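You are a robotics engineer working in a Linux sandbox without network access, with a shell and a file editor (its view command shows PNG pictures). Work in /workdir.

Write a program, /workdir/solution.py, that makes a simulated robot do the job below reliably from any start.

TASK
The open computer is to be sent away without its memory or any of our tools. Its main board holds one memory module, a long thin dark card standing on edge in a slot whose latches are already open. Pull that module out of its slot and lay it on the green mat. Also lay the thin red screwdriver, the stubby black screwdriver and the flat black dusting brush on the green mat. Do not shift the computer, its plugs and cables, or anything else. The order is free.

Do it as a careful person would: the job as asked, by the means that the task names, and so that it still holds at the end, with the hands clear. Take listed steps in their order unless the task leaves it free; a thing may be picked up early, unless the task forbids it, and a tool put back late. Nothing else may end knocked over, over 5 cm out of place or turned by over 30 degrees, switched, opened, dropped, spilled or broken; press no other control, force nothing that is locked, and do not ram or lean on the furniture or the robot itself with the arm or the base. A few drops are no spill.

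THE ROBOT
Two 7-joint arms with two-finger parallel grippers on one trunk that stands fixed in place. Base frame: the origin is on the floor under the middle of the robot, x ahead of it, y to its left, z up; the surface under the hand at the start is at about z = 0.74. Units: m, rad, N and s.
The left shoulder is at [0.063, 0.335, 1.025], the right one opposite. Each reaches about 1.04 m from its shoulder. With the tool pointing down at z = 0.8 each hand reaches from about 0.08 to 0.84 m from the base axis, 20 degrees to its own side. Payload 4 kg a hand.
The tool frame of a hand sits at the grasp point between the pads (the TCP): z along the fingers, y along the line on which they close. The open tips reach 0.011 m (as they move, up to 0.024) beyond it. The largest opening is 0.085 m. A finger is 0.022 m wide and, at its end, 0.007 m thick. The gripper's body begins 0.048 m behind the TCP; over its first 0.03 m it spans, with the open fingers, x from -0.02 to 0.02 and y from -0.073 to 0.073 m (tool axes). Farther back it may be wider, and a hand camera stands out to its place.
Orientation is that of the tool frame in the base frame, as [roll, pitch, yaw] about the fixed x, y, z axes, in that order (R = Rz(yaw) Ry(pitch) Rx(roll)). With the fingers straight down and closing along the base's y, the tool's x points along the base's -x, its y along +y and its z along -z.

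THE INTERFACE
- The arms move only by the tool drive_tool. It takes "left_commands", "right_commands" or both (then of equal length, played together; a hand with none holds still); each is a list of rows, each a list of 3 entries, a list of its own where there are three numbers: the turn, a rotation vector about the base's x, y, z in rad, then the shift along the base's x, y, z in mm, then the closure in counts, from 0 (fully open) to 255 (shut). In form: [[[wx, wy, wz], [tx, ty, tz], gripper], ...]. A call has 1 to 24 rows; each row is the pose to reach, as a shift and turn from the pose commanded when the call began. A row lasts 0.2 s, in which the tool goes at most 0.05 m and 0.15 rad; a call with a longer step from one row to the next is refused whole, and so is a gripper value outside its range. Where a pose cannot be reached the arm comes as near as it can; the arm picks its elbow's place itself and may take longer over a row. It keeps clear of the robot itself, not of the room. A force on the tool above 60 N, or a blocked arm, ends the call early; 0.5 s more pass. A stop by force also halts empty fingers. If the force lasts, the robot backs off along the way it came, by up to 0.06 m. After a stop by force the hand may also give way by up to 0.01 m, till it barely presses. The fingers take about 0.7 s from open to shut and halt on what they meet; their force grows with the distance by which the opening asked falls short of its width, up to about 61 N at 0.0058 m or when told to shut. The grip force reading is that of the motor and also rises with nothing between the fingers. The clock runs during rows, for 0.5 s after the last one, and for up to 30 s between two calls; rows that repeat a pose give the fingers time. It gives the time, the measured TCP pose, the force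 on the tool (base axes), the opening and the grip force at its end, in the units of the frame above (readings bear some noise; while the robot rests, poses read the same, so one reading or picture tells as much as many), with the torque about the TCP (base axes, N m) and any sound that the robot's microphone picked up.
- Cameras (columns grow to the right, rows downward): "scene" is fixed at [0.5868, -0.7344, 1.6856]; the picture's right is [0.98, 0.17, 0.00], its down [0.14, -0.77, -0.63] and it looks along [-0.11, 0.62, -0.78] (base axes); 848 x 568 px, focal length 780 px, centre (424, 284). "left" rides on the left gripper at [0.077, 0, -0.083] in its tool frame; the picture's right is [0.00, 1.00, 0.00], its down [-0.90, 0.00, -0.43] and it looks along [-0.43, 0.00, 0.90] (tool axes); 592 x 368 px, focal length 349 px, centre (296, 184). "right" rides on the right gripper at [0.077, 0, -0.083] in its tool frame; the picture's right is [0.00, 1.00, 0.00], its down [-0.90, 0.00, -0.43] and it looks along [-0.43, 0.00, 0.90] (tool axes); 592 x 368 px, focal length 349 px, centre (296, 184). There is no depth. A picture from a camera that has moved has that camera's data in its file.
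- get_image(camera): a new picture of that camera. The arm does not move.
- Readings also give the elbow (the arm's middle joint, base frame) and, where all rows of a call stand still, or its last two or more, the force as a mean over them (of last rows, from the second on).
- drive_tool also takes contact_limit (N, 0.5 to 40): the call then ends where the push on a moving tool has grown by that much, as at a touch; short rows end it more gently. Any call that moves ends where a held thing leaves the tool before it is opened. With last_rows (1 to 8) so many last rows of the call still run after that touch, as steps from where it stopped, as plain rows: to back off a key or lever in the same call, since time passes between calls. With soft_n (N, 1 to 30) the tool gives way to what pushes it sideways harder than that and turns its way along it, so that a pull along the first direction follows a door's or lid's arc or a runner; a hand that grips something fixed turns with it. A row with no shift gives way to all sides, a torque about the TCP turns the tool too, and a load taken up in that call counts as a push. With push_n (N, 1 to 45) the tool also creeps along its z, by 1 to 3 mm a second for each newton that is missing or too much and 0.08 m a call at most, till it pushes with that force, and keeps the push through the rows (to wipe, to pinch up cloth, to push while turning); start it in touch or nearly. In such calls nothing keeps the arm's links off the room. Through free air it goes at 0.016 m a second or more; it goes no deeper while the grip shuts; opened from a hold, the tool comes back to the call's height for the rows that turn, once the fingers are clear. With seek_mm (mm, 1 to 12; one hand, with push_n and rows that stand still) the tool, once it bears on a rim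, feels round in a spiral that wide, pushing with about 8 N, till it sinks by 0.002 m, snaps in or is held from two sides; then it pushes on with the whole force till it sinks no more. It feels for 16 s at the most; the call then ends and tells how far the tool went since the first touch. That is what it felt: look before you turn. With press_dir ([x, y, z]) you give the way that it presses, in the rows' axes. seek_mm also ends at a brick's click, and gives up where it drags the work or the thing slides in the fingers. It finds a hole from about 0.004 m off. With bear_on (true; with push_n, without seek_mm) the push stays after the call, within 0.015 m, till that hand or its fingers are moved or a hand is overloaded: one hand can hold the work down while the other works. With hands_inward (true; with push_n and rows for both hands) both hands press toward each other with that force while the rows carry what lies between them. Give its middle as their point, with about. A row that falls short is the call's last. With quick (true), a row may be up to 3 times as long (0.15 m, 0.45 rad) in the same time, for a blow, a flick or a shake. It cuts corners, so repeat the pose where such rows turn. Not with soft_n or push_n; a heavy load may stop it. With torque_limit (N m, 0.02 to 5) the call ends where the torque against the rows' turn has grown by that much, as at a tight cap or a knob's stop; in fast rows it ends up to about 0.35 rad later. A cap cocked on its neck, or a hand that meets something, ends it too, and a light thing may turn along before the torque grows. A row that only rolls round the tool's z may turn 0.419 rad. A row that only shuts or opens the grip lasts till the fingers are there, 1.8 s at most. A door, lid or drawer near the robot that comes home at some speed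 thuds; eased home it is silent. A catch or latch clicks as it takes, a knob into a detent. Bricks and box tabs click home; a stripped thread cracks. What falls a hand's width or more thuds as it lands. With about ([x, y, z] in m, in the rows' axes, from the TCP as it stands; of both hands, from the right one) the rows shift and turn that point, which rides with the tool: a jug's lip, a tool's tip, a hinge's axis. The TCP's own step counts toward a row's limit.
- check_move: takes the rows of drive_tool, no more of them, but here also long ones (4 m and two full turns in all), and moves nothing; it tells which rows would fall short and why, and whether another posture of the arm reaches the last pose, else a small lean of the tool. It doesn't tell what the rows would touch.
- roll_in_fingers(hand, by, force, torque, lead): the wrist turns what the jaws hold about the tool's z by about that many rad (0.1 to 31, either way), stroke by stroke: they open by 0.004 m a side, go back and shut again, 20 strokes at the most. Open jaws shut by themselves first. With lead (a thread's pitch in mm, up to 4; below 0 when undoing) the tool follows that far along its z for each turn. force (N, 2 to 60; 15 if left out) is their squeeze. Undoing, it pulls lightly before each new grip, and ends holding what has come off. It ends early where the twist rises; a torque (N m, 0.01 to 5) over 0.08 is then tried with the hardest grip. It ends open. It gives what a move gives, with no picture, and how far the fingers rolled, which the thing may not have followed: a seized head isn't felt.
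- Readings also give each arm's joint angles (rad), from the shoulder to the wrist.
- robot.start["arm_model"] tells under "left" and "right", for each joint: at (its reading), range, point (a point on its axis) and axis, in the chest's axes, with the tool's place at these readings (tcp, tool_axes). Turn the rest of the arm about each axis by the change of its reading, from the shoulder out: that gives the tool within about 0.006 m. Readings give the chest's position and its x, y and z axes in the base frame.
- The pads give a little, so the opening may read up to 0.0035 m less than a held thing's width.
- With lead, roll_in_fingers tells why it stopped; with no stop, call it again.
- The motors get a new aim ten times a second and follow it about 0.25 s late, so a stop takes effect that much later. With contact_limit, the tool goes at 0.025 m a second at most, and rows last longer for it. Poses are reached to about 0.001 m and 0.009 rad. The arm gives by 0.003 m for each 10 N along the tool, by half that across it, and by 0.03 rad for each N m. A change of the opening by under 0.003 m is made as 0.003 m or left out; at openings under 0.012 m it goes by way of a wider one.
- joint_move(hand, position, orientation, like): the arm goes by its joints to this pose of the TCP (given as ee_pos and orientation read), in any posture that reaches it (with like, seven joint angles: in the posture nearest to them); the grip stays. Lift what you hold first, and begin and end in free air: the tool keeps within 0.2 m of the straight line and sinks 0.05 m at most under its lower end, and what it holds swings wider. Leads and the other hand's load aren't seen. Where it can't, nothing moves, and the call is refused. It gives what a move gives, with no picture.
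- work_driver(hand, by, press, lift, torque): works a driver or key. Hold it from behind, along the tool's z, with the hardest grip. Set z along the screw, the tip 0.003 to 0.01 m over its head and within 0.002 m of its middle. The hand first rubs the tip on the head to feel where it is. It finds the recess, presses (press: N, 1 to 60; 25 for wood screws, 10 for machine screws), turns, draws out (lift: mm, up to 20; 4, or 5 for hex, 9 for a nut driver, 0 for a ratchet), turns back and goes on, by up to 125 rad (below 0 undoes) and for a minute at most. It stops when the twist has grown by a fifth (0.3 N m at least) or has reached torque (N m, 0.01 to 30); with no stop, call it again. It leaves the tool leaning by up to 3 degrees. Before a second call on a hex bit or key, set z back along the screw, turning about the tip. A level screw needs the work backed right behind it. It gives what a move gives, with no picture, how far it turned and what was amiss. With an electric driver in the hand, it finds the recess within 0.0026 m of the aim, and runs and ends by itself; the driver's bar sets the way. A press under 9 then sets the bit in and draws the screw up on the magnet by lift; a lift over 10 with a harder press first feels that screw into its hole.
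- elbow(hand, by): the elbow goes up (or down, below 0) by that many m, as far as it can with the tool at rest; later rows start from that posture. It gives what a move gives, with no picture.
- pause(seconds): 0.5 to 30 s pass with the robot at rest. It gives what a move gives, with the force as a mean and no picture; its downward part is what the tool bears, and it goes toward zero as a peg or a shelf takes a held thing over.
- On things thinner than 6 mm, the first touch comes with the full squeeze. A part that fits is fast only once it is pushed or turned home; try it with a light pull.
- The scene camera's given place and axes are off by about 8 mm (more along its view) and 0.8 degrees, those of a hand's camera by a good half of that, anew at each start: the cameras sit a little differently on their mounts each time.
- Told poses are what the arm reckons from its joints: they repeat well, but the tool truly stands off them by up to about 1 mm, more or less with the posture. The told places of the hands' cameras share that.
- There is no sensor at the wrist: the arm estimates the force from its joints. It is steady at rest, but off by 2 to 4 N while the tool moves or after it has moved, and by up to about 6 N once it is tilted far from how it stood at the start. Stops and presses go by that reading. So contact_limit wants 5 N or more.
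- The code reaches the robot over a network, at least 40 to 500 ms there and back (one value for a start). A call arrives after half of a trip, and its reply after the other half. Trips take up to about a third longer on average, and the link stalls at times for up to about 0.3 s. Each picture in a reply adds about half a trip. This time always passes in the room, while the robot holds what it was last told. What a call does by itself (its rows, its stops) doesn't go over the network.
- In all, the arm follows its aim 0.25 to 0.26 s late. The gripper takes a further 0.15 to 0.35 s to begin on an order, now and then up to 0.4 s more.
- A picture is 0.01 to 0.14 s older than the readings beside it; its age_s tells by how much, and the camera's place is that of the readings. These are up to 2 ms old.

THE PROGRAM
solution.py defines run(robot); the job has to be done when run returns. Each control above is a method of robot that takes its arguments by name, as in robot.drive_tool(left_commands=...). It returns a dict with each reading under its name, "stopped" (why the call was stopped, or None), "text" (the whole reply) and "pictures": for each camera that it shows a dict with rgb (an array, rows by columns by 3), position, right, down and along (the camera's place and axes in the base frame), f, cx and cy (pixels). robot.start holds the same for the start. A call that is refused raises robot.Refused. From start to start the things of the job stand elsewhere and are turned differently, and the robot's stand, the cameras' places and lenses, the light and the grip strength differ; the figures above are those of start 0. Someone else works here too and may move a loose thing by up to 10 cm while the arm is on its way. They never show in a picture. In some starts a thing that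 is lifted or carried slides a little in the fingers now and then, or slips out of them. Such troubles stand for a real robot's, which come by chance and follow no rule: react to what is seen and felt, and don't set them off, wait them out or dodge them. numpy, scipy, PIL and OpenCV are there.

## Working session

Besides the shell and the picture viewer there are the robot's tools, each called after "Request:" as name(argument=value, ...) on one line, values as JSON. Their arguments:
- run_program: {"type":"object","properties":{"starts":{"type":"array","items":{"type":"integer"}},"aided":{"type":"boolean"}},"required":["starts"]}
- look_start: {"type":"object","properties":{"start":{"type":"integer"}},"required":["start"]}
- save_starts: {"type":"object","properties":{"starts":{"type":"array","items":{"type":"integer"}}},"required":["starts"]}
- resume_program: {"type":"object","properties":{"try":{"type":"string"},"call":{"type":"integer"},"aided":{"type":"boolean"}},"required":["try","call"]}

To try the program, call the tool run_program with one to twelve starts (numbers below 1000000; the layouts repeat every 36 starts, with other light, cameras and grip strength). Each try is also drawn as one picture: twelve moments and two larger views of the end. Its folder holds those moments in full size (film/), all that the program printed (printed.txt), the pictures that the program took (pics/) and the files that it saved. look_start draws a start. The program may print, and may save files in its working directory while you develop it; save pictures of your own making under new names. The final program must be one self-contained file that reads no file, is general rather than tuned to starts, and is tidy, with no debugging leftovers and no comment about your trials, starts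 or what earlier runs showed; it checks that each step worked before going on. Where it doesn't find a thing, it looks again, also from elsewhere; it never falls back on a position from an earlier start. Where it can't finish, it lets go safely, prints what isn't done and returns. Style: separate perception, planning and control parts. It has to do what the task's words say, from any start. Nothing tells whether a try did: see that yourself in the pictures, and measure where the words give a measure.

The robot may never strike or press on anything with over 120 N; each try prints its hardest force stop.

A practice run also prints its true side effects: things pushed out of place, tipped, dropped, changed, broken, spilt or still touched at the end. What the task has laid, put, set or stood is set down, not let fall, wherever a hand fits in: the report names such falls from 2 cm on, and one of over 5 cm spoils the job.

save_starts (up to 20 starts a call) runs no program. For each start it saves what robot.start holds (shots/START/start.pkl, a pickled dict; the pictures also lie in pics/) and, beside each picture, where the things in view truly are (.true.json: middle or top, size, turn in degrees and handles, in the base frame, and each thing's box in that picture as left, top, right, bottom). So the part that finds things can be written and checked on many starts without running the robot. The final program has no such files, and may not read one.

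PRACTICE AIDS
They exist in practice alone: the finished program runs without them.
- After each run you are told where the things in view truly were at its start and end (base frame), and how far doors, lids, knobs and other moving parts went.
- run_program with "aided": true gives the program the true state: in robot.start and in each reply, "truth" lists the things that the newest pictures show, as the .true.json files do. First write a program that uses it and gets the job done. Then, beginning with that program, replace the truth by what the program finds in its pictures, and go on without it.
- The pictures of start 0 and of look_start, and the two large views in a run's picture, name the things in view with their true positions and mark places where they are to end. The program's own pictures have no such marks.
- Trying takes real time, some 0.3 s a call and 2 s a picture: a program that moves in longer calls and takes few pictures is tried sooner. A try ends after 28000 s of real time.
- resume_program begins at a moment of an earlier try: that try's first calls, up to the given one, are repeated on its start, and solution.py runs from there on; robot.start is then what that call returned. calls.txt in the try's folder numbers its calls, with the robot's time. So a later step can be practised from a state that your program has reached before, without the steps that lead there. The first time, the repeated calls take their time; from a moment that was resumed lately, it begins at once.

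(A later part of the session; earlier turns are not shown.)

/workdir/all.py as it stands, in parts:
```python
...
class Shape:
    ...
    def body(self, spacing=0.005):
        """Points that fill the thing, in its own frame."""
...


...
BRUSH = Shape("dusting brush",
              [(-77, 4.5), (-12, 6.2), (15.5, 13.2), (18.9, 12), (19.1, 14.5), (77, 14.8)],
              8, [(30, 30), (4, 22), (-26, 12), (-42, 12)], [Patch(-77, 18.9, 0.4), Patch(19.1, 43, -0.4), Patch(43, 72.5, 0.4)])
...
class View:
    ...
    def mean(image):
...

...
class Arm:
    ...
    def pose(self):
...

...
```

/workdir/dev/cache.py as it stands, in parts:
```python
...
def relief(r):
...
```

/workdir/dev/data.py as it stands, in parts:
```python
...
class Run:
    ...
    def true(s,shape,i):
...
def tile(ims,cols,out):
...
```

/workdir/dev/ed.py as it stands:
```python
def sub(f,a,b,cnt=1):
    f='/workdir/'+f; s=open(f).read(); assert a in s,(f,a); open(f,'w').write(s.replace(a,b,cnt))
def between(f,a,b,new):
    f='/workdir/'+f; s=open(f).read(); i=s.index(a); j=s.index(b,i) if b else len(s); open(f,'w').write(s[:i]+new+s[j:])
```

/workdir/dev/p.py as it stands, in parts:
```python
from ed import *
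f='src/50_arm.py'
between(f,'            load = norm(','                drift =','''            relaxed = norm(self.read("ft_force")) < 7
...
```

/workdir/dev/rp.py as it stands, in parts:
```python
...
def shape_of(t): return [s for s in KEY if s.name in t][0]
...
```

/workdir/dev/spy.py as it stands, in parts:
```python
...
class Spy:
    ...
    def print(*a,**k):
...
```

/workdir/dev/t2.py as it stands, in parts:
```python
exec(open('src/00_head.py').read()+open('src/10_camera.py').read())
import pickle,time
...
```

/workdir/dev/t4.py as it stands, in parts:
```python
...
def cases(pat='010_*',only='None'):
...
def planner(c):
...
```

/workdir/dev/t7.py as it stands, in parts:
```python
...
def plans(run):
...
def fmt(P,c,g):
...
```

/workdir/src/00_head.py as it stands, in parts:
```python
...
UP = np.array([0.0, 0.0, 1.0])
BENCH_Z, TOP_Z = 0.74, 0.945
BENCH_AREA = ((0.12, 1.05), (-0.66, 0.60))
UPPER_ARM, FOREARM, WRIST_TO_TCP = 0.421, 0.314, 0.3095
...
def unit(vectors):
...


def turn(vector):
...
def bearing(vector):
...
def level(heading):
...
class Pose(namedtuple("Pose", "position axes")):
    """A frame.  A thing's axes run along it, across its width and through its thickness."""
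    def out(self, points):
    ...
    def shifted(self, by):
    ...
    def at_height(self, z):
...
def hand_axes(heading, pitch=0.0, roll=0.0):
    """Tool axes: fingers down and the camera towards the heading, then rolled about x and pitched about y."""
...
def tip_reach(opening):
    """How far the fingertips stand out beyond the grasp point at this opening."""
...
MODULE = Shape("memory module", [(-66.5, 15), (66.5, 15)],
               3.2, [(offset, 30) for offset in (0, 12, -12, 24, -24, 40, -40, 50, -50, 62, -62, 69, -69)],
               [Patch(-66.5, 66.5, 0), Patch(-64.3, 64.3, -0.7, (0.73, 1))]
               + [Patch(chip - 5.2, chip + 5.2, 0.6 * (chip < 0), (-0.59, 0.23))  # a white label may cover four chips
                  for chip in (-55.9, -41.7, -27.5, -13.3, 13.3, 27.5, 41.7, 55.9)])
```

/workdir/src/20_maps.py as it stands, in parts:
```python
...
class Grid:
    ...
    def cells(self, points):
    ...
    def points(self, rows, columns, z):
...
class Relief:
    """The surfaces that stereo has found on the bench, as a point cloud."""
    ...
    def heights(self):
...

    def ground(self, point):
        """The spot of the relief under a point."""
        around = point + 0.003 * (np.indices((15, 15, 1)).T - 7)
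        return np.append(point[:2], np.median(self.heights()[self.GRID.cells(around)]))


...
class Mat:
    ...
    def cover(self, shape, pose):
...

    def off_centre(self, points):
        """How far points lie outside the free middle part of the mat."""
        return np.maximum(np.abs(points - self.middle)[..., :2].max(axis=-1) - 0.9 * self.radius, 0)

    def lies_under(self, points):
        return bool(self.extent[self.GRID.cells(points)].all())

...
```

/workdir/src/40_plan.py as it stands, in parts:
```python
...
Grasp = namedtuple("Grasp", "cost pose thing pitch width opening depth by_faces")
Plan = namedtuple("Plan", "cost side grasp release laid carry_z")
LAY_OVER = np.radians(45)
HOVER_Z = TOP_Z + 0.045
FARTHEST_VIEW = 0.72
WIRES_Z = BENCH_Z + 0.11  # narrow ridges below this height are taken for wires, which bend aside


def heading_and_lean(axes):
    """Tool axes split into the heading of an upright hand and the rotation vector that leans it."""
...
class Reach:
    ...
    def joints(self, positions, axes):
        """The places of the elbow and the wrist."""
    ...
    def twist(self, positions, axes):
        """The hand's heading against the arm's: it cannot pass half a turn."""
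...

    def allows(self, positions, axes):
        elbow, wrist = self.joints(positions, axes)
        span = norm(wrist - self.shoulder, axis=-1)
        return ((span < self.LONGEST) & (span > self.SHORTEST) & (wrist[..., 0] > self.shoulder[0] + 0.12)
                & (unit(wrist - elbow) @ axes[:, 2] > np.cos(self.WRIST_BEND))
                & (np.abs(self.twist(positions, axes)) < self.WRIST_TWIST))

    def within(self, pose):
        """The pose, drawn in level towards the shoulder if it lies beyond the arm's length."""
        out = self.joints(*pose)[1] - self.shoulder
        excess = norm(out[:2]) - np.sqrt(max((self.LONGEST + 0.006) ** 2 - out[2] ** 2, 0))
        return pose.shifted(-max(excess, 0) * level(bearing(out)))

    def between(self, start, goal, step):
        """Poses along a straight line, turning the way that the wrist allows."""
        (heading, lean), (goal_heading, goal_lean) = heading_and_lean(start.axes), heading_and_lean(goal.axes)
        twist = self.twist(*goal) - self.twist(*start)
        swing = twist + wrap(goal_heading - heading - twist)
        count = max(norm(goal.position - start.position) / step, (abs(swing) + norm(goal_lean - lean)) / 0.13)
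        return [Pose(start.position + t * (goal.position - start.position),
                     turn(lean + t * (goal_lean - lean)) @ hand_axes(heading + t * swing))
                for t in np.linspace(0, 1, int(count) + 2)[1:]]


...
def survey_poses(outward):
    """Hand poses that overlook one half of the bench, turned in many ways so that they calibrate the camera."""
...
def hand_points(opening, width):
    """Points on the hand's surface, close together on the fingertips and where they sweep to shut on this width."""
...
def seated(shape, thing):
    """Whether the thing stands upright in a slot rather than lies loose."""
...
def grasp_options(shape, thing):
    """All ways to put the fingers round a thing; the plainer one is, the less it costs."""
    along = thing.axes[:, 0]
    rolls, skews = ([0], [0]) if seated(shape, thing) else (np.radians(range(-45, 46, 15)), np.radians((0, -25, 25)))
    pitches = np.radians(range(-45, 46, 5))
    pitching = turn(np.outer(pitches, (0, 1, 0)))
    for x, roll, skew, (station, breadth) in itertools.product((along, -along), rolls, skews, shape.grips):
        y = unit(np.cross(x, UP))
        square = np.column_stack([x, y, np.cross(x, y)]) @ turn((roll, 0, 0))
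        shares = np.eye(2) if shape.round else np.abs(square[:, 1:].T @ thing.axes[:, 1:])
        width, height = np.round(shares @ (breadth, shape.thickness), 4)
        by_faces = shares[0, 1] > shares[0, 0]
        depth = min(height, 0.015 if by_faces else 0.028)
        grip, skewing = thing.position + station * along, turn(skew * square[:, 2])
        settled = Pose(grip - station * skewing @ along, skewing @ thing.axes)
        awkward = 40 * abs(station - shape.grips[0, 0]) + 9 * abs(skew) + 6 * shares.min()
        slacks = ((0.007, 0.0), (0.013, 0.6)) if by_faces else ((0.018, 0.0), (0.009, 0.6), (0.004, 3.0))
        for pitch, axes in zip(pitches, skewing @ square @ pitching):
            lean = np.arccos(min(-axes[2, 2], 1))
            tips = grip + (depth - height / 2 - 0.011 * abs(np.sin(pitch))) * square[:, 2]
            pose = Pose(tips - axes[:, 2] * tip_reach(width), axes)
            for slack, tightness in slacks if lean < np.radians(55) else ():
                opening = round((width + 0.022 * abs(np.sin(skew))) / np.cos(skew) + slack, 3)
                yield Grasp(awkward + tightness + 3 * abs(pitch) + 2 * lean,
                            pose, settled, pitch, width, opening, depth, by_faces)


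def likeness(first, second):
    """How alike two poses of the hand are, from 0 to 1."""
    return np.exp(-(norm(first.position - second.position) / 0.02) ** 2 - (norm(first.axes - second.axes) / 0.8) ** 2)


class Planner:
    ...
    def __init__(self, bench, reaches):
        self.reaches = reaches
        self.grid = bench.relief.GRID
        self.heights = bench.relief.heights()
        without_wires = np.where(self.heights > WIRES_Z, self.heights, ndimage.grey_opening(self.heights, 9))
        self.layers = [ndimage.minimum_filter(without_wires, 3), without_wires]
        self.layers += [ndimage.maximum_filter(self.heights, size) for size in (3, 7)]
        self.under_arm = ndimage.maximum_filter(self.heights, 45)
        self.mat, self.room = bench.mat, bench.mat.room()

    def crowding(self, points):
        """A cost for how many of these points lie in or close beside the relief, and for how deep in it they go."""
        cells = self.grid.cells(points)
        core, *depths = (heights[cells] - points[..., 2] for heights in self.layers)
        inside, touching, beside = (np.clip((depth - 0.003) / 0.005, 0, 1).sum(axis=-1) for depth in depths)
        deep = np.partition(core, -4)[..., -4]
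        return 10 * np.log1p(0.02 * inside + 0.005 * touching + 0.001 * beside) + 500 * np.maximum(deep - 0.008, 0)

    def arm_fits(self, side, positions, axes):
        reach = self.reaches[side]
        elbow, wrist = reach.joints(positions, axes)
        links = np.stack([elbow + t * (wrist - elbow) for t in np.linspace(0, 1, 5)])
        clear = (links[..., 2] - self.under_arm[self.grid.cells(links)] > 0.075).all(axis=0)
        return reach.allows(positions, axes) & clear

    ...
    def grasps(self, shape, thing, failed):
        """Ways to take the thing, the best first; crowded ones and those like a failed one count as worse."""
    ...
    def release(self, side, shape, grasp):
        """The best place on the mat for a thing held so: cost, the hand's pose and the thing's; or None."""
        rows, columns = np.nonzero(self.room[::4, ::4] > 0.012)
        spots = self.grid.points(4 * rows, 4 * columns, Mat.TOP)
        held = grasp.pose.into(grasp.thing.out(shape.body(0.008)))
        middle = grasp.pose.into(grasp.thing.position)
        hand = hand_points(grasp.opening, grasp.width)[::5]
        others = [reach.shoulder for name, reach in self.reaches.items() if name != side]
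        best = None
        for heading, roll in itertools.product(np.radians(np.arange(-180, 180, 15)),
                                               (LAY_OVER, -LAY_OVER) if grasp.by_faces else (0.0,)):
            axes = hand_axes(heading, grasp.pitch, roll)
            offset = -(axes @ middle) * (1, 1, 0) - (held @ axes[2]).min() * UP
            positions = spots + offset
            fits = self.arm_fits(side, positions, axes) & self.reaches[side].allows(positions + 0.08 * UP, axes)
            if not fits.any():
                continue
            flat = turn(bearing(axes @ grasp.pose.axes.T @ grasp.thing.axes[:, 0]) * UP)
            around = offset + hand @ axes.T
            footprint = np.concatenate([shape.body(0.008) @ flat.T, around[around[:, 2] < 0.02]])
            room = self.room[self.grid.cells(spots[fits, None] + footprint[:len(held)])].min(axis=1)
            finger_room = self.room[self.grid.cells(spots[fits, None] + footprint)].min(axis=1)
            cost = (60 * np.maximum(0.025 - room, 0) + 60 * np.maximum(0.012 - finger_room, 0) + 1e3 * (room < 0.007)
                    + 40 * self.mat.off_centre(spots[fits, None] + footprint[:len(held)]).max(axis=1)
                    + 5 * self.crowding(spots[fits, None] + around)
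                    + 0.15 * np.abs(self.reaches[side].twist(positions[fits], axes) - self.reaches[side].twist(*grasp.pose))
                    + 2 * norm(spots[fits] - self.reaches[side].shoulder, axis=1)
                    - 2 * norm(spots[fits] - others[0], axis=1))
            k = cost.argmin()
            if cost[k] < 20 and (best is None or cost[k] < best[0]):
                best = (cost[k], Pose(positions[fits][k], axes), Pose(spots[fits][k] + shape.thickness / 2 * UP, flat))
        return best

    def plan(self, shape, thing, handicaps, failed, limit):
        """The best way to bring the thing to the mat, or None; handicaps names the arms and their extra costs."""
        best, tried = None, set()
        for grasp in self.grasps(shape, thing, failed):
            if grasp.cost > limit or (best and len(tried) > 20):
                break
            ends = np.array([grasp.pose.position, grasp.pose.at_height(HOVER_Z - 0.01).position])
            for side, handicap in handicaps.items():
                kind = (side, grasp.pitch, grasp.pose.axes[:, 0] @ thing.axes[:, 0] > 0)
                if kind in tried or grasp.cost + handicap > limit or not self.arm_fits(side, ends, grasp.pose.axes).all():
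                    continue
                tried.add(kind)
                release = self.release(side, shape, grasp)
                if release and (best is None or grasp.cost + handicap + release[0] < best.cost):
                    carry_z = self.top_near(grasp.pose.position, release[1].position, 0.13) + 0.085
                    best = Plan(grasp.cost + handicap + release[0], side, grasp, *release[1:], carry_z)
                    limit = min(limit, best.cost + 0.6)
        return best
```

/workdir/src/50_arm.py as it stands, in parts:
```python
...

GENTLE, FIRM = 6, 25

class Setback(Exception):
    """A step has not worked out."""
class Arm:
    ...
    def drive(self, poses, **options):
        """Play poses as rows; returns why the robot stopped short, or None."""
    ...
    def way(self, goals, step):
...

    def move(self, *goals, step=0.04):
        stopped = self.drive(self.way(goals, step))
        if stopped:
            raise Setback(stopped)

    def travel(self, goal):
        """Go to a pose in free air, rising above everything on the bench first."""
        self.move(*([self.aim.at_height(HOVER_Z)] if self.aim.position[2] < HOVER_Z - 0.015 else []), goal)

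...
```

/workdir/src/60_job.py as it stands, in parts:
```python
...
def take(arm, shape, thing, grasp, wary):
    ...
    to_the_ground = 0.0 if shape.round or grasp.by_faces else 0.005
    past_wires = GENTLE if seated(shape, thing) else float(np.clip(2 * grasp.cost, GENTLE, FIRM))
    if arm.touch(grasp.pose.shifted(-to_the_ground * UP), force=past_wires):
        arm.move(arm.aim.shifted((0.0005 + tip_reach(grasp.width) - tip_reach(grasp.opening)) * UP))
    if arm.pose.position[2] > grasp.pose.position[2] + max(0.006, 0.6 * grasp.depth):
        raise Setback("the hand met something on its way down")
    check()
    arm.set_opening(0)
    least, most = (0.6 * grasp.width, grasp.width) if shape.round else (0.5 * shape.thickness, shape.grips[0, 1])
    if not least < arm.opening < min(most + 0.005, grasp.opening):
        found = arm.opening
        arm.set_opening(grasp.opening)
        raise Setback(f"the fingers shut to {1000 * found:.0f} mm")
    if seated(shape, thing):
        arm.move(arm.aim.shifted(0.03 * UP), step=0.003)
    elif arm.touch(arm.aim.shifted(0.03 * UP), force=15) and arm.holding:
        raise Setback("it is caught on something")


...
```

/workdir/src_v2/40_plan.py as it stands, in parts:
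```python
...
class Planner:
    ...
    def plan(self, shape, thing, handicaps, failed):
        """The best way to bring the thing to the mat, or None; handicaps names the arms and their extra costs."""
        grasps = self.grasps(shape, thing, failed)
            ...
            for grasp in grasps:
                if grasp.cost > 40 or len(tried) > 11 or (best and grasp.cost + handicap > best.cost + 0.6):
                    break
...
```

View /workdir/dev/a.png

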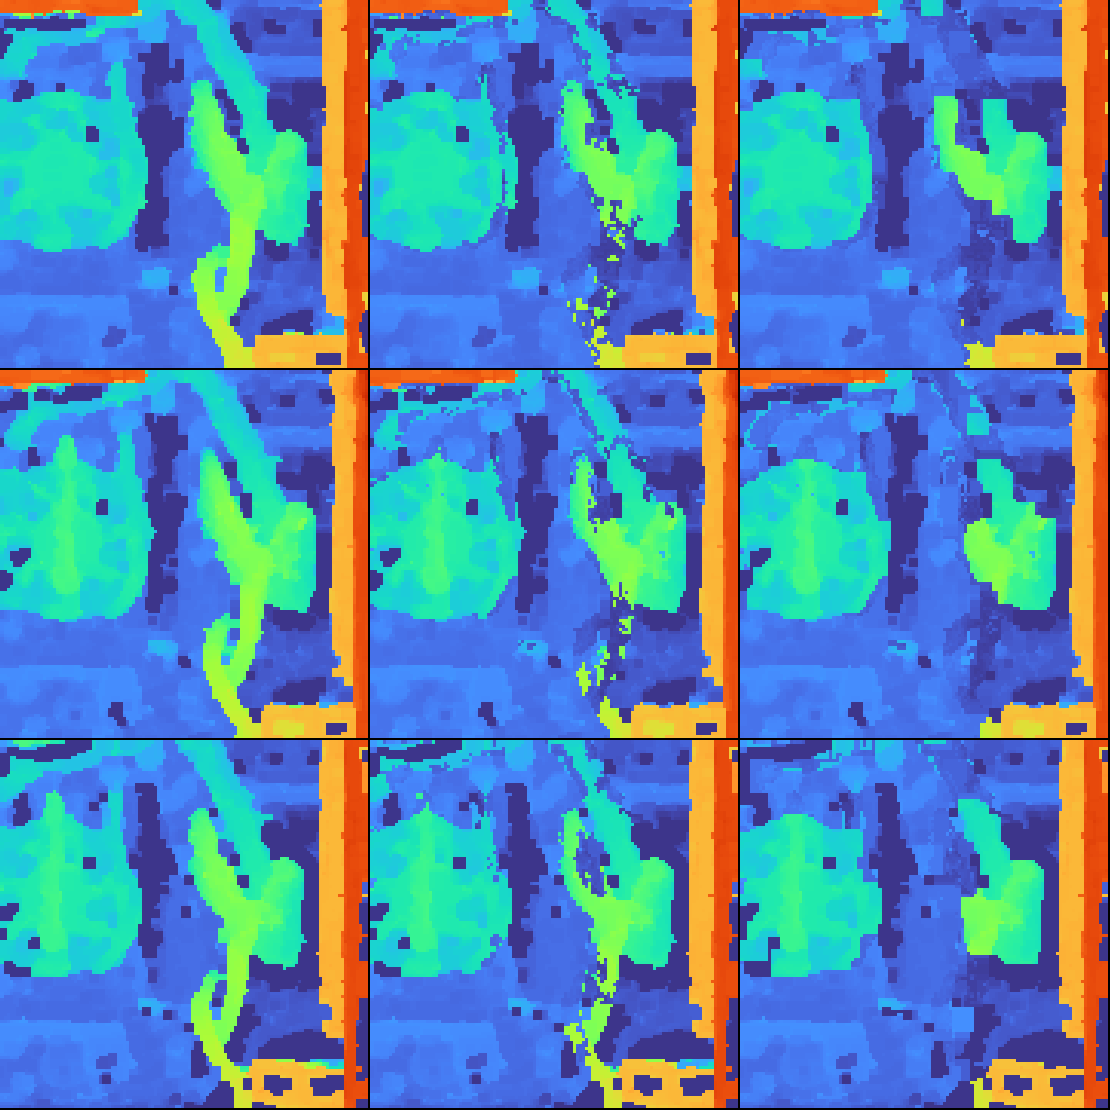

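```bash
cd /workdir/dev; python - <<'E'
from ed import *
sub('src/20_maps.py','''    def ground(self, point):''','''    def solid_heights(self):
        """The heights without the loose wires, which the cameras see under from either side."""
        tops = self.heights()
        floors = tops.copy()
        np.minimum.at(floors, self.GRID.cells(self.cloud), self.cloud[:, 2])
        hollow = ndimage.binary_closing(tops - floors > 0.05, iterations=2) & (tops < WIRES_Z)
        return np.where(hollow, ndimage.minimum_filter(floors, 5), tops)

    def ground(self, point):''')
sub('src/40_plan.py','WIRES_Z = BENCH_Z + 0.11  # narrow ridges below this height are taken for wires, which bend aside\n','')
sub('src/00_head.py','BENCH_Z, TOP_Z = 0.74, 0.945\n','BENCH_Z, WIRES_Z, TOP_Z = 0.74, 0.85, 0.945  # the bench, and the most that loose wires and any things rise to\n')
between('src/40_plan.py','        without_wires =','        self.under_arm','''        solid = bench.relief.solid_heights()
        core = np.where(solid > WIRES_Z, solid, ndimage.grey_opening(solid, 9))
        self.layers = [ndimage.minimum_filter(core, 3), ndimage.maximum_filter(self.heights, 3)]
        self.layers += [ndimage.maximum_filter(solid, size) for size in (1, 3, 7)]
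''')
between('src/40_plan.py','        inside, touching, beside = ','    def arm_fits','''        count = sum(weight * np.clip((depth - 0.003) / 0.005, 0, 1).sum(axis=-1)
                    for weight, depth in zip((0.001, 0.02, 0.005, 0.001), depths))
        return 10 * np.log1p(count) + 500 * np.maximum(np.partition(core, -4)[..., -4] - 0.008, 0)

''')
sub('src/40_plan.py','np.radians((0, -25, 25)))','np.radians(SKEWS))')
sub('src/40_plan.py','LAY_OVER =','SKEWS = (0,)\nLAY_OVER =')
E
cat > t8.py <<'E'
from t7 import *
for run in ['017_start120']+[f'011_start{i}' for i in (86,88,89,90,91,109,110)]:
  if hash(int(run[9:]))%2!=int(sys.argv[1]): continue
  for c in [pickle.load(open(f'/workdir/runs/{run}/mod.pkl','rb'))[k] for k in (0,-1)]:
    c['th']=Pose(*c['thing']); P=planner(c); print(run,c['th'].position,c['th'].axes[:,2].round(2))
    G=[g for g in itertools.islice(P.grasps(MODULE,c['th'],[]),500) if any(P.arm_fits(s,np.array([g.pose.position,g.pose.at_height(HOVER_Z-.01).position]),g.pose.axes).all() for s in RE)]
    print('  ',fmt(P,c,G[0]))
    E=[g for g in G if (g.pose.out(np.array([0,0,0.023]))[1]-c['th'].position[1])*np.sign(G[0].pose.position[1]-c['th'].position[1])<-0.03]
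    if E and E[0] is not G[0]: print('  E',fmt(P,c,E[0]))
E
./par t8.py
cat > t9.py <<'E'
from t7 import *
import data
for c in list(cases())[int(sys.argv[1])::2]:
    P=planner(c)
    for sk in ((0,),(0,25,-25)):
        data.SKEWS=sk; p=P.plan(c['s'],c['th'],{'left':0,'right':0},[],80)
        print(c['run'][9:],c['shape'][:6],len(sk),p and fmt(P,c,p.grasp),flush=True)
E
./par t9.py
```

```text
017_start120 [ 0.4608 -0.162   0.7727] [ 1. -0.  0.]
   r cost 4.0 crowd 1.1 deep -14@-11,-10,24 tip 0,-62,1 Z 0,9,-100 X 0,100 op 10,3 F
  E lr cost 5.2 crowd 1.4 deep -16@11,12,24 tip 0,62,3 Z 0,26,-97 X 0,-97 op 10,3 F
017_start120 [ 0.4583 -0.1614  0.7641] [0. 0. 1.]
   r cost 8.5 crowd 4.7 deep -4@-11,-15,23 tip 1,-69,-1 Z 0,9,-100 X -2,100 op 39,30
  E lr cost 16.6 crowd 11.9 deep 2@-6,-32,18 tip -1,69,1 Z 0,26,-97 X 2,-97 op 39,30
011_start86 [ 0.4615 -0.162   0.7735] [ 1. -0.  0.]
   r cost 2.8 crowd 0.3 deep -15@-11,-10,24 tip 0,-62,0 Z 0,0,-100 X 0,100 op 10,3 F
  E lr cost 4.3 crowd 1.8 deep -16@3,-12,24 tip 0,50,1 Z 0,9,-100 X 0,-100 op 10,3 F
011_start86 [ 0.4547 -0.1625  0.7637] [0.03 0.   1.  ]
   r cost 10.8 crowd 6.8 deep -5@-11,-15,23 tip 0,-69,-1 Z 0,9,-100 X 0,100 op 39,30
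  E lr cost 15.6 crowd 12.0 deep -5@6,-31,21 tip 0,62,0 Z 0,17,-98 X 0,-98 op 48,30
011_start88 [ 0.4607 -0.212   0.7734] [ 1. -0.  0.]
   r cost 3.1 crowd 0.6 deep -15@-8,-10,24 tip 0,-62,0 Z 0,0,-100 X 0,100 op 10,3 F
  E r cost 5.2 crowd 0.7 deep -14@11,12,24 tip 0,69,4 Z 0,34,-94 X 0,-94 op 10,3 F
011_start88 [ 0.4526 -0.2115  0.765 ] [0. 0. 1.]
   r cost 16.2 crowd 9.1 deep -5@-11,-17,23 tip -2,-69,1 Z 1,26,-97 X 3,97 op 34,30
  E lr cost 17.0 crowd 13.7 deep 7@-49,22,-72 tip 2,62,0 Z 1,17,-98 X -3,-98 op 48,30
011_start90 [ 0.46   -0.211   0.7738] [ 1. -0.  0.]
   r cost 5.3 crowd 2.8 deep -14@-8,-12,24 tip 0,-62,0 Z 0,0,-100 X 0,100 op 10,3 F
  E lr cost 6.1 crowd 3.7 deep -14@-11,10,24 tip 0,50,1 Z 0,9,-100 X 0,-100 op 10,3 F
011_start90 [ 0.4534 -0.2134  0.7631] [-0.02 -0.    1.  ]
   r cost 7.5 crowd 4.1 deep -4@11,-24,23 tip 4,-69,-2 Z 0,0,-100 X -5,100 op 39,30
  E lr cost 13.1 crowd 9.6 deep -4@11,24,21 tip -3,62,0 Z -1,17,-98 X 5,-98 op 48,30
011_start110 [ 0.4614 -0.213   0.7736] [ 1. -0.  0.]
   r cost 7.1 crowd 3.3 deep -15@-18,32,-14 tip 0,-69,1 Z 0,-9,-100 X 0,-100 op 16,3 F
  E r cost 11.0 crowd 7.0 deep -9@8,-10,24 tip 0,69,3 Z 0,26,-97 X 0,-97 op 10,3 F
011_start110 [ 0.4636 -0.2191  0.7645] [-0.03 -0.01  1.  ]
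   r cost 15.6 crowd 10.8 deep 1@9,32,1 tip -26,64,1 Z -10,24,-97 X 36,-90 op 39,30
  E r cost 17.4 crowd 9.5 deep 3@-8,-24,23 tip 19,-46,-2 Z 13,33,-93 X -42,87 op 34,30
011_start89 [ 0.4116 -0.26    0.7747] [ 1. -0.  0.]
   r cost 3.1 crowd 0.4 deep -17@8,10,24 tip 0,-69,0 Z 0,0,-100 X 0,100 op 10,3 F
  E r cost 4.8 crowd 1.4 deep -13@3,12,24 tip 0,62,2 Z 0,17,-98 X 0,-98 op 10,3 F
011_start89 [ 0.4095 -0.2721  0.7638] [-0.05 -0.01  1.  ]
   r cost 13.3 crowd 9.0 deep 7@9,37,-6 tip -19,66,0 Z -7,25,-97 X 27,-93 op 48,30
  E r cost 13.9 crowd 10.2 deep 8@19,44,-23 tip 14,-48,0 Z -5,17,-98 X -27,95 op 39,30
011_start91 [ 0.4613 -0.211   0.7745] [ 1. -0.  0.]
   r cost 3.0 crowd 0.5 deep -14@-11,-12,24 tip 0,-62,0 Z 0,0,-100 X 0,100 op 10,3 F
  E r cost 5.4 crowd 1.3 deep -14@11,10,24 tip 0,69,3 Z 0,26,-97 X 0,-97 op 10,3 F
011_start91 [ 0.4619 -0.2144  0.7632] [-0.03 -0.    1.  ]
   r cost 9.8 crowd 5.7 deep -4@-8,-24,23 tip 5,-62,0 Z -2,17,-98 X -9,98 op 39,30
  E r cost 17.8 crowd 12.5 deep 3@-9,-30,18 tip -6,69,2 Z -3,34,-94 X 8,-94 op 39,30
011_start109 [ 0.461  -0.212   0.7743] [ 1. -0.  0.]
   r cost 2.7 crowd 0.3 deep -15@-11,-12,24 tip 0,-62,0 Z 0,0,-100 X 0,100 op 10,3 F
  E r cost 4.6 crowd 1.3 deep -0@-66,22,-83 tip 0,62,2 Z 0,17,-98 X 0,-98 op 10,3 F
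011_start109 [ 0.511  -0.0936  0.7558] [0.01 0.08 1.  ]
   r cost 38.3 crowd 31.6 deep 30@-66,22,-104 tip 2,0,-3 Z 29,55,-78 X 49,-79 op 36,27
74 memory 1 r cost 11.9 crowd 5.2 deep 2@-11,-21,23 tip -2,-69,-3 Z 26,25,-93 X -3,97 op 38,30
74 memory 3 r cost 10.2 crowd 1.2 deep 1@-11,-38,19 tip -1,-62,-5 Z 22,7,-97 X -40,92 op 61,30
77 thin r 1 lr cost 25.9 crowd 23.4 deep 13@-24,45,-90 tip -5,13,-3 Z -40,-37,-84 X 37,-90 op 30,12
77 thin r 3 lr cost 25.4 crowd 20.0 deep 15@11,9,22 tip -4,14,-4 Z -3,-17,-98 X -17,-97 op 41,12
78 memory 1 r cost 13.4 crowd 6.2 deep -4@-66,22,-83 tip 0,-62,0 Z -25,17,-95 X 4,98 op 28,21 F
78 memory 3 r cost 13.4 crowd 6.2 deep -4@-66,22,-83 tip 0,-62,0 Z -25,17,-95 X 4,98 op 28,21 F
83 thin r 1 r cost 75.0 crowd 68.3 deep 115@-11,-15,24 tip -1,-14,-1 Z -64,42,-64 X 30,91 op 16,12
83 thin r 3 r cost 75.0 crowd 68.3 deep 115@-11,-15,24 tip -1,-14,-1 Z -64,42,-64 X 30,91 op 16,12
76 memory 1 lr cost 34.3 crowd 25.7 deep 23@-18,40,-15 tip -1,12,-5 Z 36,41,-84 X 47,-85 op 32,28
76 memory 3 lr cost 34.3 crowd 25.7 deep 23@-18,40,-15 tip -1,12,-5 Z 36,41,-84 X 47,-85 op 32,28
78 stubby 1 l cost 12.9 crowd 6.3 deep 8@8,-26,23 tip 32,7,-2 Z -27,-73,-63 X 94,-6 op 39,35
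78 stubby 3 l cost 11.9 crowd 3.8 deep 7@9,-42,14 tip 31,8,-3 Z -22,-72,-66 X 75,31 op 58,35
79 thin r 1 r cost 33.7 crowd 30.9 deep 28@-3,18,24 tip -3,-14,-4 Z -48,21,-85 X 16,98 op 21,12
79 thin r 3 r cost 33.7 crowd 30.9 deep 28@-3,18,24 tip -3,-14,-4 Z -48,21,-85 X 16,98 op 21,12
```

```bash
cd /workdir; for i in 111 112 113 114 115 116 117 118 119 120; do grep -h "^mounts" runs/017_start$i/log.txt | head -1 | sed 's/.*mat/mat/'; done; python - <<'E'
import json,glob
f=sorted(glob.glob('/workdir/shots/0/pics/*scene.true.json'))[0]
T=json.load(open(f)); T=T if isinstance(T,list) else T.get('things',T)
for t in T:
    if any(w in t['name'] for w in ('mat','lead','paste','thumb','eight','coin','plug','stubby','panel')) and t['centre'][1]>-0.13: print(t)
E
grep "539.4\|534.7\|562.4" runs/017_start111/log.txt | cut -c1-150
```

```text
mat [0.627 0.231 0.742] 0.124
mat [0.676 0.229 0.742] 0.122
mat [0.726 0.231 0.742] 0.124
mat [0.726 0.231 0.742] 0.124
mat [0.676 0.231 0.742] 0.124
mat [0.727 0.231 0.742] 0.125
mat [0.624 0.231 0.742] 0.124
mat [0.624 0.229 0.742] 0.124
mat [0.676 0.23  0.742] 0.124
mat [0.676 0.281 0.742] 0.124
  534.7 drive l [0.4117, -0.1643, 1.007] F [1.6, -1.2, 1.1] op 0.0032 41.3 q [0.8, 0.8, -0.4, 0.8, 0.3, 1.6, 0.5]   
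  539.4 drive l [0.5923, 0.2087, 1.0075] F [1.2, -2.9, 2.4] op 0.0032 41.9 q [-0.2, 1.1, -0.7, 0.5, -0.0, 2.1, 0.5]   {'left hand out of reach, approa
  562.4 drive l [0.6092, 0.2249, 0.9688] F [0.7, -0.6, 1.0] op 0.012 0.1 q [-0.2, 1.2, -0.7, 0.4, 0.0, 2.1, 0.6]   {'left hand out of reach, approacheTraceback (most recent call last):
  File "<stdin>", line 5, in <module>
KeyError: 'centre'
```

```bash
cd /workdir/dev; python - <<'E'
from ed import *
# no skews
sub('src/40_plan.py','SKEWS = (0,)\n','')
between('src/40_plan.py','    along = thing.axes[:, 0]\n    rolls, skews','def likeness','''    along = thing.axes[:, 0]
    rolls, grips = np.radians(range(-45, 46, 15)), shape.grips
    if seated(shape, thing):
        rolls, grips = [0], grips[np.abs(grips[:, 0]) < shape.stations[-1] - 0.011]
    pitches = np.radians(range(-45, 46, 5))
    pitching = turn(np.outer(pitches, (0, 1, 0)))
    for x, roll, (station, breadth) in itertools.product((along, -along), rolls, grips):
        y = unit(np.cross(x, UP))
        square = np.column_stack([x, y, np.cross(x, y)]) @ turn((roll, 0, 0))
        shares = np.eye(2) if shape.round else np.abs(square[:, 1:].T @ thing.axes[:, 1:])
        width, height = np.round(shares @ (breadth, shape.thickness), 4)
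        by_faces = shares[0, 1] > shares[0, 0]
        depth = min(height, 0.015 if by_faces else 0.028)
        awkward = 40 * abs(station - grips[0, 0]) + 10 * shares.min()
        slacks = ((0.007, 0.0), (0.013, 0.6)) if by_faces else ((0.018, 0.0), (0.009, 0.6), (0.004, 3.0))
        for pitch, axes in zip(pitches, square @ pitching):
            lean = np.arccos(min(-axes[2, 2], 1))
            tips = thing.position + station * along + (depth - height / 2 - 0.011 * abs(np.sin(pitch))) * square[:, 2]
            pose = Pose(tips - axes[:, 2] * tip_reach(width), axes)
            for slack, tightness in slacks if lean < np.radians(55) else ():
                yield Grasp(awkward + tightness + 3 * abs(pitch) + 2 * lean,
                            pose, thing, pitch, width, round(width + slack, 3), depth, by_faces)


''')
sub('src/00_head.py','(0, 12, -12, 24, -24, 40, -40, 50, -50, 62, -62, 69, -69)','(0, 12, -12, 24, -24, 40, -40, 50, -50, 64, -64, 71, -71)')
between('src/40_plan.py','    def within(self, pose):','    def between','''    def within(self, pose):
        """The pose, drawn in level if it lies beyond the arm's length and righted if the wrist would bend too far."""
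        heading, lean = heading_and_lean(pose.axes)
        for share in np.linspace(1, 0, 11):
            eased = Pose(pose.position, turn(share * lean) @ hand_axes(heading))
            if self.bend(*eased) < self.WRIST_BEND + 0.05:
                break
        out = self.joints(*eased)[1] - self.shoulder
        excess = norm(out[:2]) - np.sqrt(max((self.LONGEST + 0.006) ** 2 - out[2] ** 2, 0))
        return eased.shifted(-max(excess, 0) * level(bearing(out)))

''')
between('src/40_plan.py','    def allows(self','    def within','''    def bend(self, positions, axes):
        """The angle between the forearm and the hand."""
        elbow, wrist = self.joints(positions, axes)
        return np.arccos(np.clip(unit(wrist - elbow) @ axes[:, 2], -1, 1))

    def allows(self, positions, axes):
        wrist = self.joints(positions, axes)[1]
        span = norm(wrist - self.shoulder, axis=-1)
        return ((span < self.LONGEST) & (span > self.SHORTEST) & (wrist[..., 0] > self.shoulder[0] + 0.12)
                & (self.bend(positions, axes) < self.WRIST_BEND) & (np.abs(self.twist(positions, axes)) < self.WRIST_TWIST))

''')
E
cat > k1.py <<'E'
from t7 import *
for s,o in (('left',1),('right',-1)):
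    print([round(float(RE[s].bend(*p)),2) for p in survey_poses(o)])
c=plans('017_start111')[-1]; c['th']=Pose(*c['thing']); P=planner(c); p=P.plan(MODULE,c['th'],{'left':0},[],15)
print(p.release.position,p.release.axes[:,2],[(z,RE['left'].bend(*p.release.at_height(z)),norm(RE['left'].joints(*p.release.at_height(z))[1]-RE['left'].shoulder)) for z in (0.78,0.86,0.97,1.007)])
E
python k1.py; grep -h "^  [0-9]" ../runs/017_start11[2-9]/log.txt | sed 's/.* q \[\([^]]*\)\].*/\1/' | awk -F, '{print $6}' | sort | uniq -c | tail -5;  grep "5[3456][0-9]\.. drive" ../runs/017_start111/log.txt | cut -c1-120; python - <<'E'
import pickle
import re
print([l for l in open('/workdir/runs/017_start111/log.txt') if 'joint 6' in l][0][120:600])
E
```

```text
[1.69, 1.34, 1.17, 0.72, 0.91, 0.75, 1.29, 1.59, 1.29, 1.68, 1.28]
[1.69, 1.35, 1.17, 0.72, 0.91, 0.75, 1.29, 1.58, 1.3, 1.68, 1.27]
[0.6088 0.2275 0.7709] [-0.5    -0.5    -0.7071] [(0.78, np.float64(1.801372156915825), np.float64(0.7022602303880986)), (0.86, np.float64(1.9087304349751653), np.float64(0.7038816370591743)), (0.97, np.float64(2.134103805973118), np.float64(0.7207525648376807)), (1.007, np.float64(2.252085620636638), np.float64(0.7300737814287064))]
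     56  1.6
     73  1.7
     12  1.8
      4  1.9
      1  2.0
  532.1 drive l [0.4119, -0.164, 0.8297] F [1.6, -0.1, 0.6] op 0.0032 40.9 q [0.8, 0.9, -0.4, 1.2, 0.3, 1.1, 0.4]   {'he
  534.7 drive l [0.4117, -0.1643, 1.007] F [1.6, -1.2, 1.1] op 0.0032 41.3 q [0.8, 0.8, -0.4, 0.8, 0.3, 1.6, 0.5]   
  539.4 drive l [0.5923, 0.2087, 1.0075] F [1.2, -2.9, 2.4] op 0.0032 41.9 q [-0.2, 1.1, -0.7, 0.5, -0.0, 2.1, 0.5]   {'
  545.0 drive l [0.5927, 0.2082, 0.9114] F [2.0, -2.1, 2.1] op 0.0032 41.0 q [-0.2, 1.2, -0.7, 0.7, -0.0, 1.8, 0.6] {'co
  550.7 drive l [0.5921, 0.2083, 0.8159] F [0.8, -0.7, 3.0] op 0.0032 41.5 q [-0.2, 1.3, -0.6, 0.8, 0.0, 1.7, 0.7] {'con
  554.0 drive l [0.5925, 0.2089, 0.7806] F [0.8, -1.0, 2.7] op 0.0032 40.9 q [-0.2, 1.3, -0.6, 0.8, 0.0, 1.6, 0.7] {'con
  555.6 drive l [0.5926, 0.2088, 0.7806] F [1.4, -0.9, 1.9] op 0.012 0.0 q [-0.2, 1.3, -0.6, 0.8, 0.0, 1.6, 0.7]   
  558.3 drive l [0.6111, 0.2247, 0.782] F [0.1, -1.0, 2.4] op 0.012 0.0 q [-0.2, 1.4, -0.6, 0.6, 0.0, 1.7, 0.7]   
  560.1 drive l [0.6114, 0.2248, 0.8225] F [1.9, -1.5, 1.4] op 0.012 0.0 q [-0.2, 1.3, -0.6, 0.6, 0.0, 1.8, 0.7]   
  562.4 drive l [0.6092, 0.2249, 0.9688] F [0.7, -0.6, 1.0] op 0.012 0.1 q [-0.2, 1.2, -0.7, 0.4, 0.0, 2.1, 0.6]   {'lef
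  563.5 drive l [0.6103, 0.2258, 0.9797] F [2.5, 0.3, 2.8] op 0.012 0.0 q [-0.2, 1.2, -0.6, 0.4, -0.1, 2.1, 0.6]   {'lef
left hand out of reach, approached as far as the arm can': 'row 18 (row 18: joint 6 at its end (1 is at the shoulder); short by 0.021 m and 0.052 rad)'}
```

```bash
cd /workdir/dev; python - <<'E'
from ed import *
between('src/40_plan.py','            room = self.room[self.grid.cells(spots[fits, None] + footprint[:len(held)])]','            k = cost.argmin()','''            body = spots[fits, None] + footprint[:len(held)]
            room = self.room[self.grid.cells(body)].min(axis=1)
            finger_room = self.room[self.grid.cells(spots[fits, None] + footprint)].min(axis=1)
            cost = (80 * np.maximum(0.022 - room, 0) + 60 * np.maximum(0.012 - finger_room, 0) + 1e3 * (room < 0.007)
                    + 80 * np.maximum(-self.mat.margin(body).min(axis=1), 0)
                    + PACK * self.spare[self.grid.cells(body)].mean(axis=1)
                    + 5 * self.crowding(spots[fits, None] + around)
                    + 0.15 * np.abs(reach.twist(positions[fits], axes) - reach.twist(*grasp.pose))
                    + 2 * norm(spots[fits] - reach.shoulder, axis=1) - 2 * norm(spots[fits] - other.shoulder, axis=1))
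''')
sub('src/40_plan.py','''        others = [reach.shoulder for name, reach in self.reaches.items() if name != side]
''','''        reach, other = sorted(self.reaches.values(), key=lambda one: one is not self.reaches[side])
''')
sub('src/40_plan.py','self.reaches[side].allows(positions + 0.08 * UP, axes)','reach.allows(positions + 0.08 * UP, axes)')
sub('src/40_plan.py','''        self.mat, self.room = bench.mat, bench.mat.room()
''','''        self.mat, self.room = bench.mat, bench.mat.room()
        self.spare = np.clip(self.mat.margin(self.grid.points(*np.indices(self.grid.shape), 0)) + 0.022, 0, self.room)
''')
sub('src/40_plan.py','''        rows, columns = np.nonzero(self.room[::4, ::4] > 0.012)''','''        rows, columns = np.nonzero(self.spare[::4, ::4] > 0.012)''')
sub('src/40_plan.py','LAY_OVER =','PACK = 30\nLAY_OVER =')
between('src/20_maps.py','    def off_centre','    def lies_under','''    def margin(self, points):
        """How far points lie inside the free middle part of the mat."""
        return 0.8 * self.radius - np.abs(points - self.middle)[..., :2].max(axis=-1)

''')
E
cat > k2.py <<'E'
from t7 import *
import data
ims=[]
for i in (111,112,113,115,117,118,119,120)[int(sys.argv[1])::2]:
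  C=plans(f'017_start{i}'); last={}
  for c in C:
    c['s']=shape_of(c['shape']); c['th']=Pose(*c['thing'])
    if c['s'] not in last: last[c['s']]=c
  for pack in (15,40):
    data.PACK=pack; mat=copy.deepcopy(C[0]['mat']); H0=C[0]['heights'].copy(); out=[]; t=time.time()
    im=np.dstack([mat['bare']*np.uint8(90)]*3)
    for s,c in last.items():
        c=dict(c); c['mat']=mat; H=c['heights'].copy(); r0=Relief.GRID.cells(mat['middle']-0.15)[0]; H[r0:]=H0[r0:]; c['heights']=H
        P=planner(c); p=P.plan(s,c['th'],{'left':0.5*(s is BRUSH),'right':0.5*(s is not BRUSH)},[],15)
        b=p.laid.out(s.body(0.002)); P.mat.cover(s,p.laid); np.maximum.at(H0,Relief.GRID.cells(b),b[:,2]); im[Relief.GRID.cells(b)]=(0,255,255)
        if s is MODULE:
            h=p.release.out(hand_points(0.01,0.003)); im[Relief.GRID.cells(h[h[:,2]<0.79])]=(255,0,255)
        out.append(f'{p.side[0]} {p.grasp.cost:.1f}+{p.cost-p.grasp.cost:.1f}')
    print(i,pack,out,round(time.time()-t),flush=True)
    (a,b),(c,d)=Relief.GRID.cells(np.array([mat['middle']-0.17,mat['middle']+0.17])); ims.append(cv2.resize(im[a:b,c:d][::-1],(170,170),interpolation=0))
pickle.dump(ims,open(f'k{sys.argv[1]}.pk','wb'))
E
./par k2.py; python -c "
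from data import *
I=sum([pickle.load(open(f'k{k}.pk','rb')) for k in (0,1)],[]); tile(I[::2]+I[1::2],8,'a.png')"
```

```text
111 15 ['r 2.0+1.3', 'l 2.2+0.1', 'l 0.4+0.3', 'l 5.2+0.9'] 26
111 40 ['r 2.0+2.2', 'l 2.2+1.1', 'l 0.4+1.2', 'l 5.2+1.6'] 31
113 15 ['r 1.8+1.0', 'l 1.9+0.1', 'l 0.5+0.4', 'l 5.0+0.5'] 10
113 40 ['r 1.8+1.9', 'l 1.9+1.1', 'l 0.5+1.4', 'l 5.0+1.5'] 16
117 15 ['r 0.6+1.4', 'l 1.8+0.1', 'l 0.0+0.3', 'l 4.3+0.6'] 29
117 40 ['r 0.6+2.4', 'l 1.8+1.1', 'l 0.0+1.2', 'l 4.3+1.4'] 34
119 15 ['r 1.0+1.8', 'l 1.6+0.1', 'l 0.5+0.1', 'l 4.4+1.2'] 17
119 40 ['r 1.4+2.5', 'l 1.6+1.0', 'l 0.5+1.1', 'l 4.4+1.4'] 24
112 15 ['r 1.0+1.3', 'l 0.5+0.1', 'l 0.2+0.3', 'r 5.0+1.6'] 15
112 40 ['r 1.0+2.2', 'l 0.5+0.9', 'l 0.2+1.3', 'r 5.0+2.6'] 28
115 15 ['r 0.9+1.3', 'l 0.4+0.1', 'l 0.2+0.2', 'l 3.9+0.4'] 17
115 40 ['r 0.9+2.2', 'l 0.4+1.0', 'l 0.2+1.1', 'l 3.9+1.4'] 29
118 15 ['r 3.4+1.4', 'l 1.2+0.1', 'l 0.4+0.3', 'r 6.4+1.8'] 30
118 40 ['r 3.3+2.7', 'l 1.2+0.8', 'l 0.4+1.3', 'r 6.4+2.7'] 38
120 15 ['l 1.5+0.7', 'l 0.6+0.1', 'l 0.3+0.4', 'l 6.6+0.6'] 29
120 40 ['l 1.5+1.7', 'l 0.6+1.0', 'l 0.3+1.2', 'l 6.6+1.5'] 40
```

View /workdir/dev/a.png

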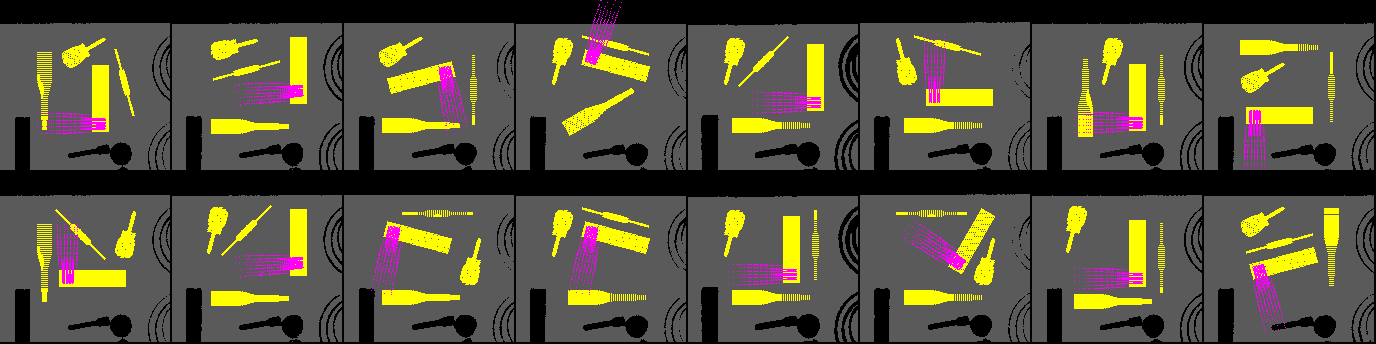

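```bash
cd /workdir/dev; python - <<'E'
from ed import *
sub('src/40_plan.py','PACK = 30\n',''); sub('src/40_plan.py','PACK *','20 *'); sub('src/40_plan.py','len(tried) > 20','len(tried) > 11')
between('src/60_job.py','    least, most = (0.6','        found = arm.opening','''    widths = (grasp.width,) if shape.round else (grasp.width, shape.thickness, shape.grips[0, 1])
    if not (arm.holding and any(abs(arm.opening - width) < 0.002 + 0.2 * width for width in widths)):
''')
sub('src/50_arm.py','GENTLE, FIRM = 6, 25','GENTLE, FIRM = 6, 20')
between('src/50_arm.py','    def move(self','    def travel','''    def move(self, *goals, step=0.04):
        stopped = self.drive(self.way(goals, step))
        if stopped and not self.reading["stopped"] and self.aim.position[2] > goals[-1].position[2] - 0.03:
            stopped = self.drive(self.way(goals[-1:], step))
        if stopped:
            raise Setback(stopped)

''')
E
cat v8.py; for r in 011_start85 011_start108 011_start87 010_start78; do echo $r; ./lg $r 200 | awk '/TEST DROP|>> memory.*left the tool/{on=1} on' | head -7; done
```

```text
# crops of the fallen thing in the last close look of each run
from cache import *
s=eval(sys.argv[1]); ims=[]
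for run in sys.argv[2:]:
    r=Run(run); I=r.idx('close '+s.name); c=np.array(r.truths[-1][KEY[s]]['centre'])
    I=[i for i in I if r.view(i).sees(c)]; v=r.view(I[-2]); g=Grid(area_around(c,0.085),0.0004)
    im=cv2.warpPerspective(bgr(v),v.from_level(c[2])@g.to_level,g.size,flags=cv2.INTER_CUBIC|cv2.WARP_INVERSE_MAP)[::-1].copy(); cv2.putText(im,run[9:],(5,20),0,0.6,(0,255,255),2); ims.append(im)
tile(ims,3,'a.png')
011_start85
>> memory module: TEST DROP
-- close memory module
    TRUTH four gigabyte memory module [0.501, -0.263, 0.772] 0.0 46 [0.76, 0.784]
standing 0.26 [0.4439, -0.2684, 0.794] yaw 89 sl 0 r 90 | 0.23 [0.4344, -0.3581, 0.753] yaw 0 sl 0 r 90 | 0.22 [0.4304, -0.3583, 0.7529] yaw -0 sl 0 r 90
search 0.23 [0.4243, -0.1532, 0.8968] yaw -179 sl 2 r -1 | 0.23 [0.4217, -0.3877, 0.7568] yaw 3 sl -0 r -0 | 0.21 [0.4732, -0.3902, 0.7532] yaw -178 sl -3 r -0
-- far memory module
standing 0.24 [0.4354, -0.3581, 0.7524] yaw -0 sl 0 r 90 | 0.24 [0.4233, -0.358, 0.7524] yaw -0 sl 0 r 90 | 0.21 [0.4663, -0.363, 0.7524] yaw 0 sl 0 r 90
011_start108
>> memory module: TEST DROP
-- close memory module
    TRUTH four gigabyte memory module [0.507, -0.264, 0.775] 0.0 14 [0.758, 0.792]
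standing 0.26 [0.4452, -0.265, 0.7938] yaw 89 sl 0 r 90 | 0.23 [0.4448, -0.272, 0.7938] yaw 88 sl 0 r 90 | 0.20 [0.552, -0.2005, 0.7775] yaw 119 sl 0 r 90
search 0.22 [0.4744, -0.2518, 0.7923] yaw -86 sl -1 r -0 | 0.22 [0.4256, -0.1516, 0.8949] yaw -179 sl -0 r 1 | 0.19 [0.4208, -0.3866, 0.7543] yaw 6 sl 2 r 0
-- far memory module
standing 0.19 [0.445, -0.2681, 0.7931] yaw 90 sl 0 r 90 | 0.18 [0.445, -0.271, 0.7931] yaw 90 sl 0 r 90 | 0.07 [0.4938, -0.2712, 0.7781] yaw 101 sl 0 r 90
011_start87
>> memory module: TEST DROP
-- close memory module
    TRUTH four gigabyte memory module [0.714, 0.129, 0.744] 122.0 90 [0.742, 0.745]
standing 0.00 [0.7545, -0.1009, 0.7682] yaw 158 sl 0 r 90 | 0.00 [0.7562, -0.0926, 0.7682] yaw 161 sl 0 r 90 | 0.00 [0.7526, -0.1023, 0.7682] yaw 154 sl 0 r 90
search 0.79 [0.7132, 0.1271, 0.7425] yaw 147 sl -0 r -0 | 0.74 [0.5494, 0.0486, 0.7424] yaw 90 sl 0 r -0 | 0.38 [0.549, 0.0073, 0.7414] yaw 89 sl 3 r 0
-- close memory module
standing 0.00 [0.6519, 0.299, 0.755] yaw 4 sl 0 r 90 | 0.00 [0.7423, 0.3024, 0.755] yaw 172 sl 0 r 90 | 0.00 [0.7451, 0.303, 0.755] yaw 175 sl 0 r 90
010_start78
>> dusting brush: TEST DROP
-- close dusting brush
    TRUTH dusting brush [0.676, -0.252, 0.907] -128.0 0 [0.903, 0.911]
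search 0.70 [0.6751, -0.2513, 0.9067] yaw -128 sl 0 r -1 | 0.39 [0.6408, -0.3021, 0.9098] yaw 60 sl -3 r -26 | 0.35 [0.6263, -0.1831, 0.9049] yaw 95 sl -0 r -2
-- close dusting brush
search 0.74 [0.6751, -0.2515, 0.906] yaw -127 sl -1 r -0 | 0.39 [0.6379, -0.3015, 0.9072] yaw 54 sl -2 r -0 | 0.30 [0.6264, -0.205, 0.9039] yaw 95 sl -1 r 0
located dusting brush [0.6751, -0.2515, 0.906] yaw -127 sl -1 r -0
```

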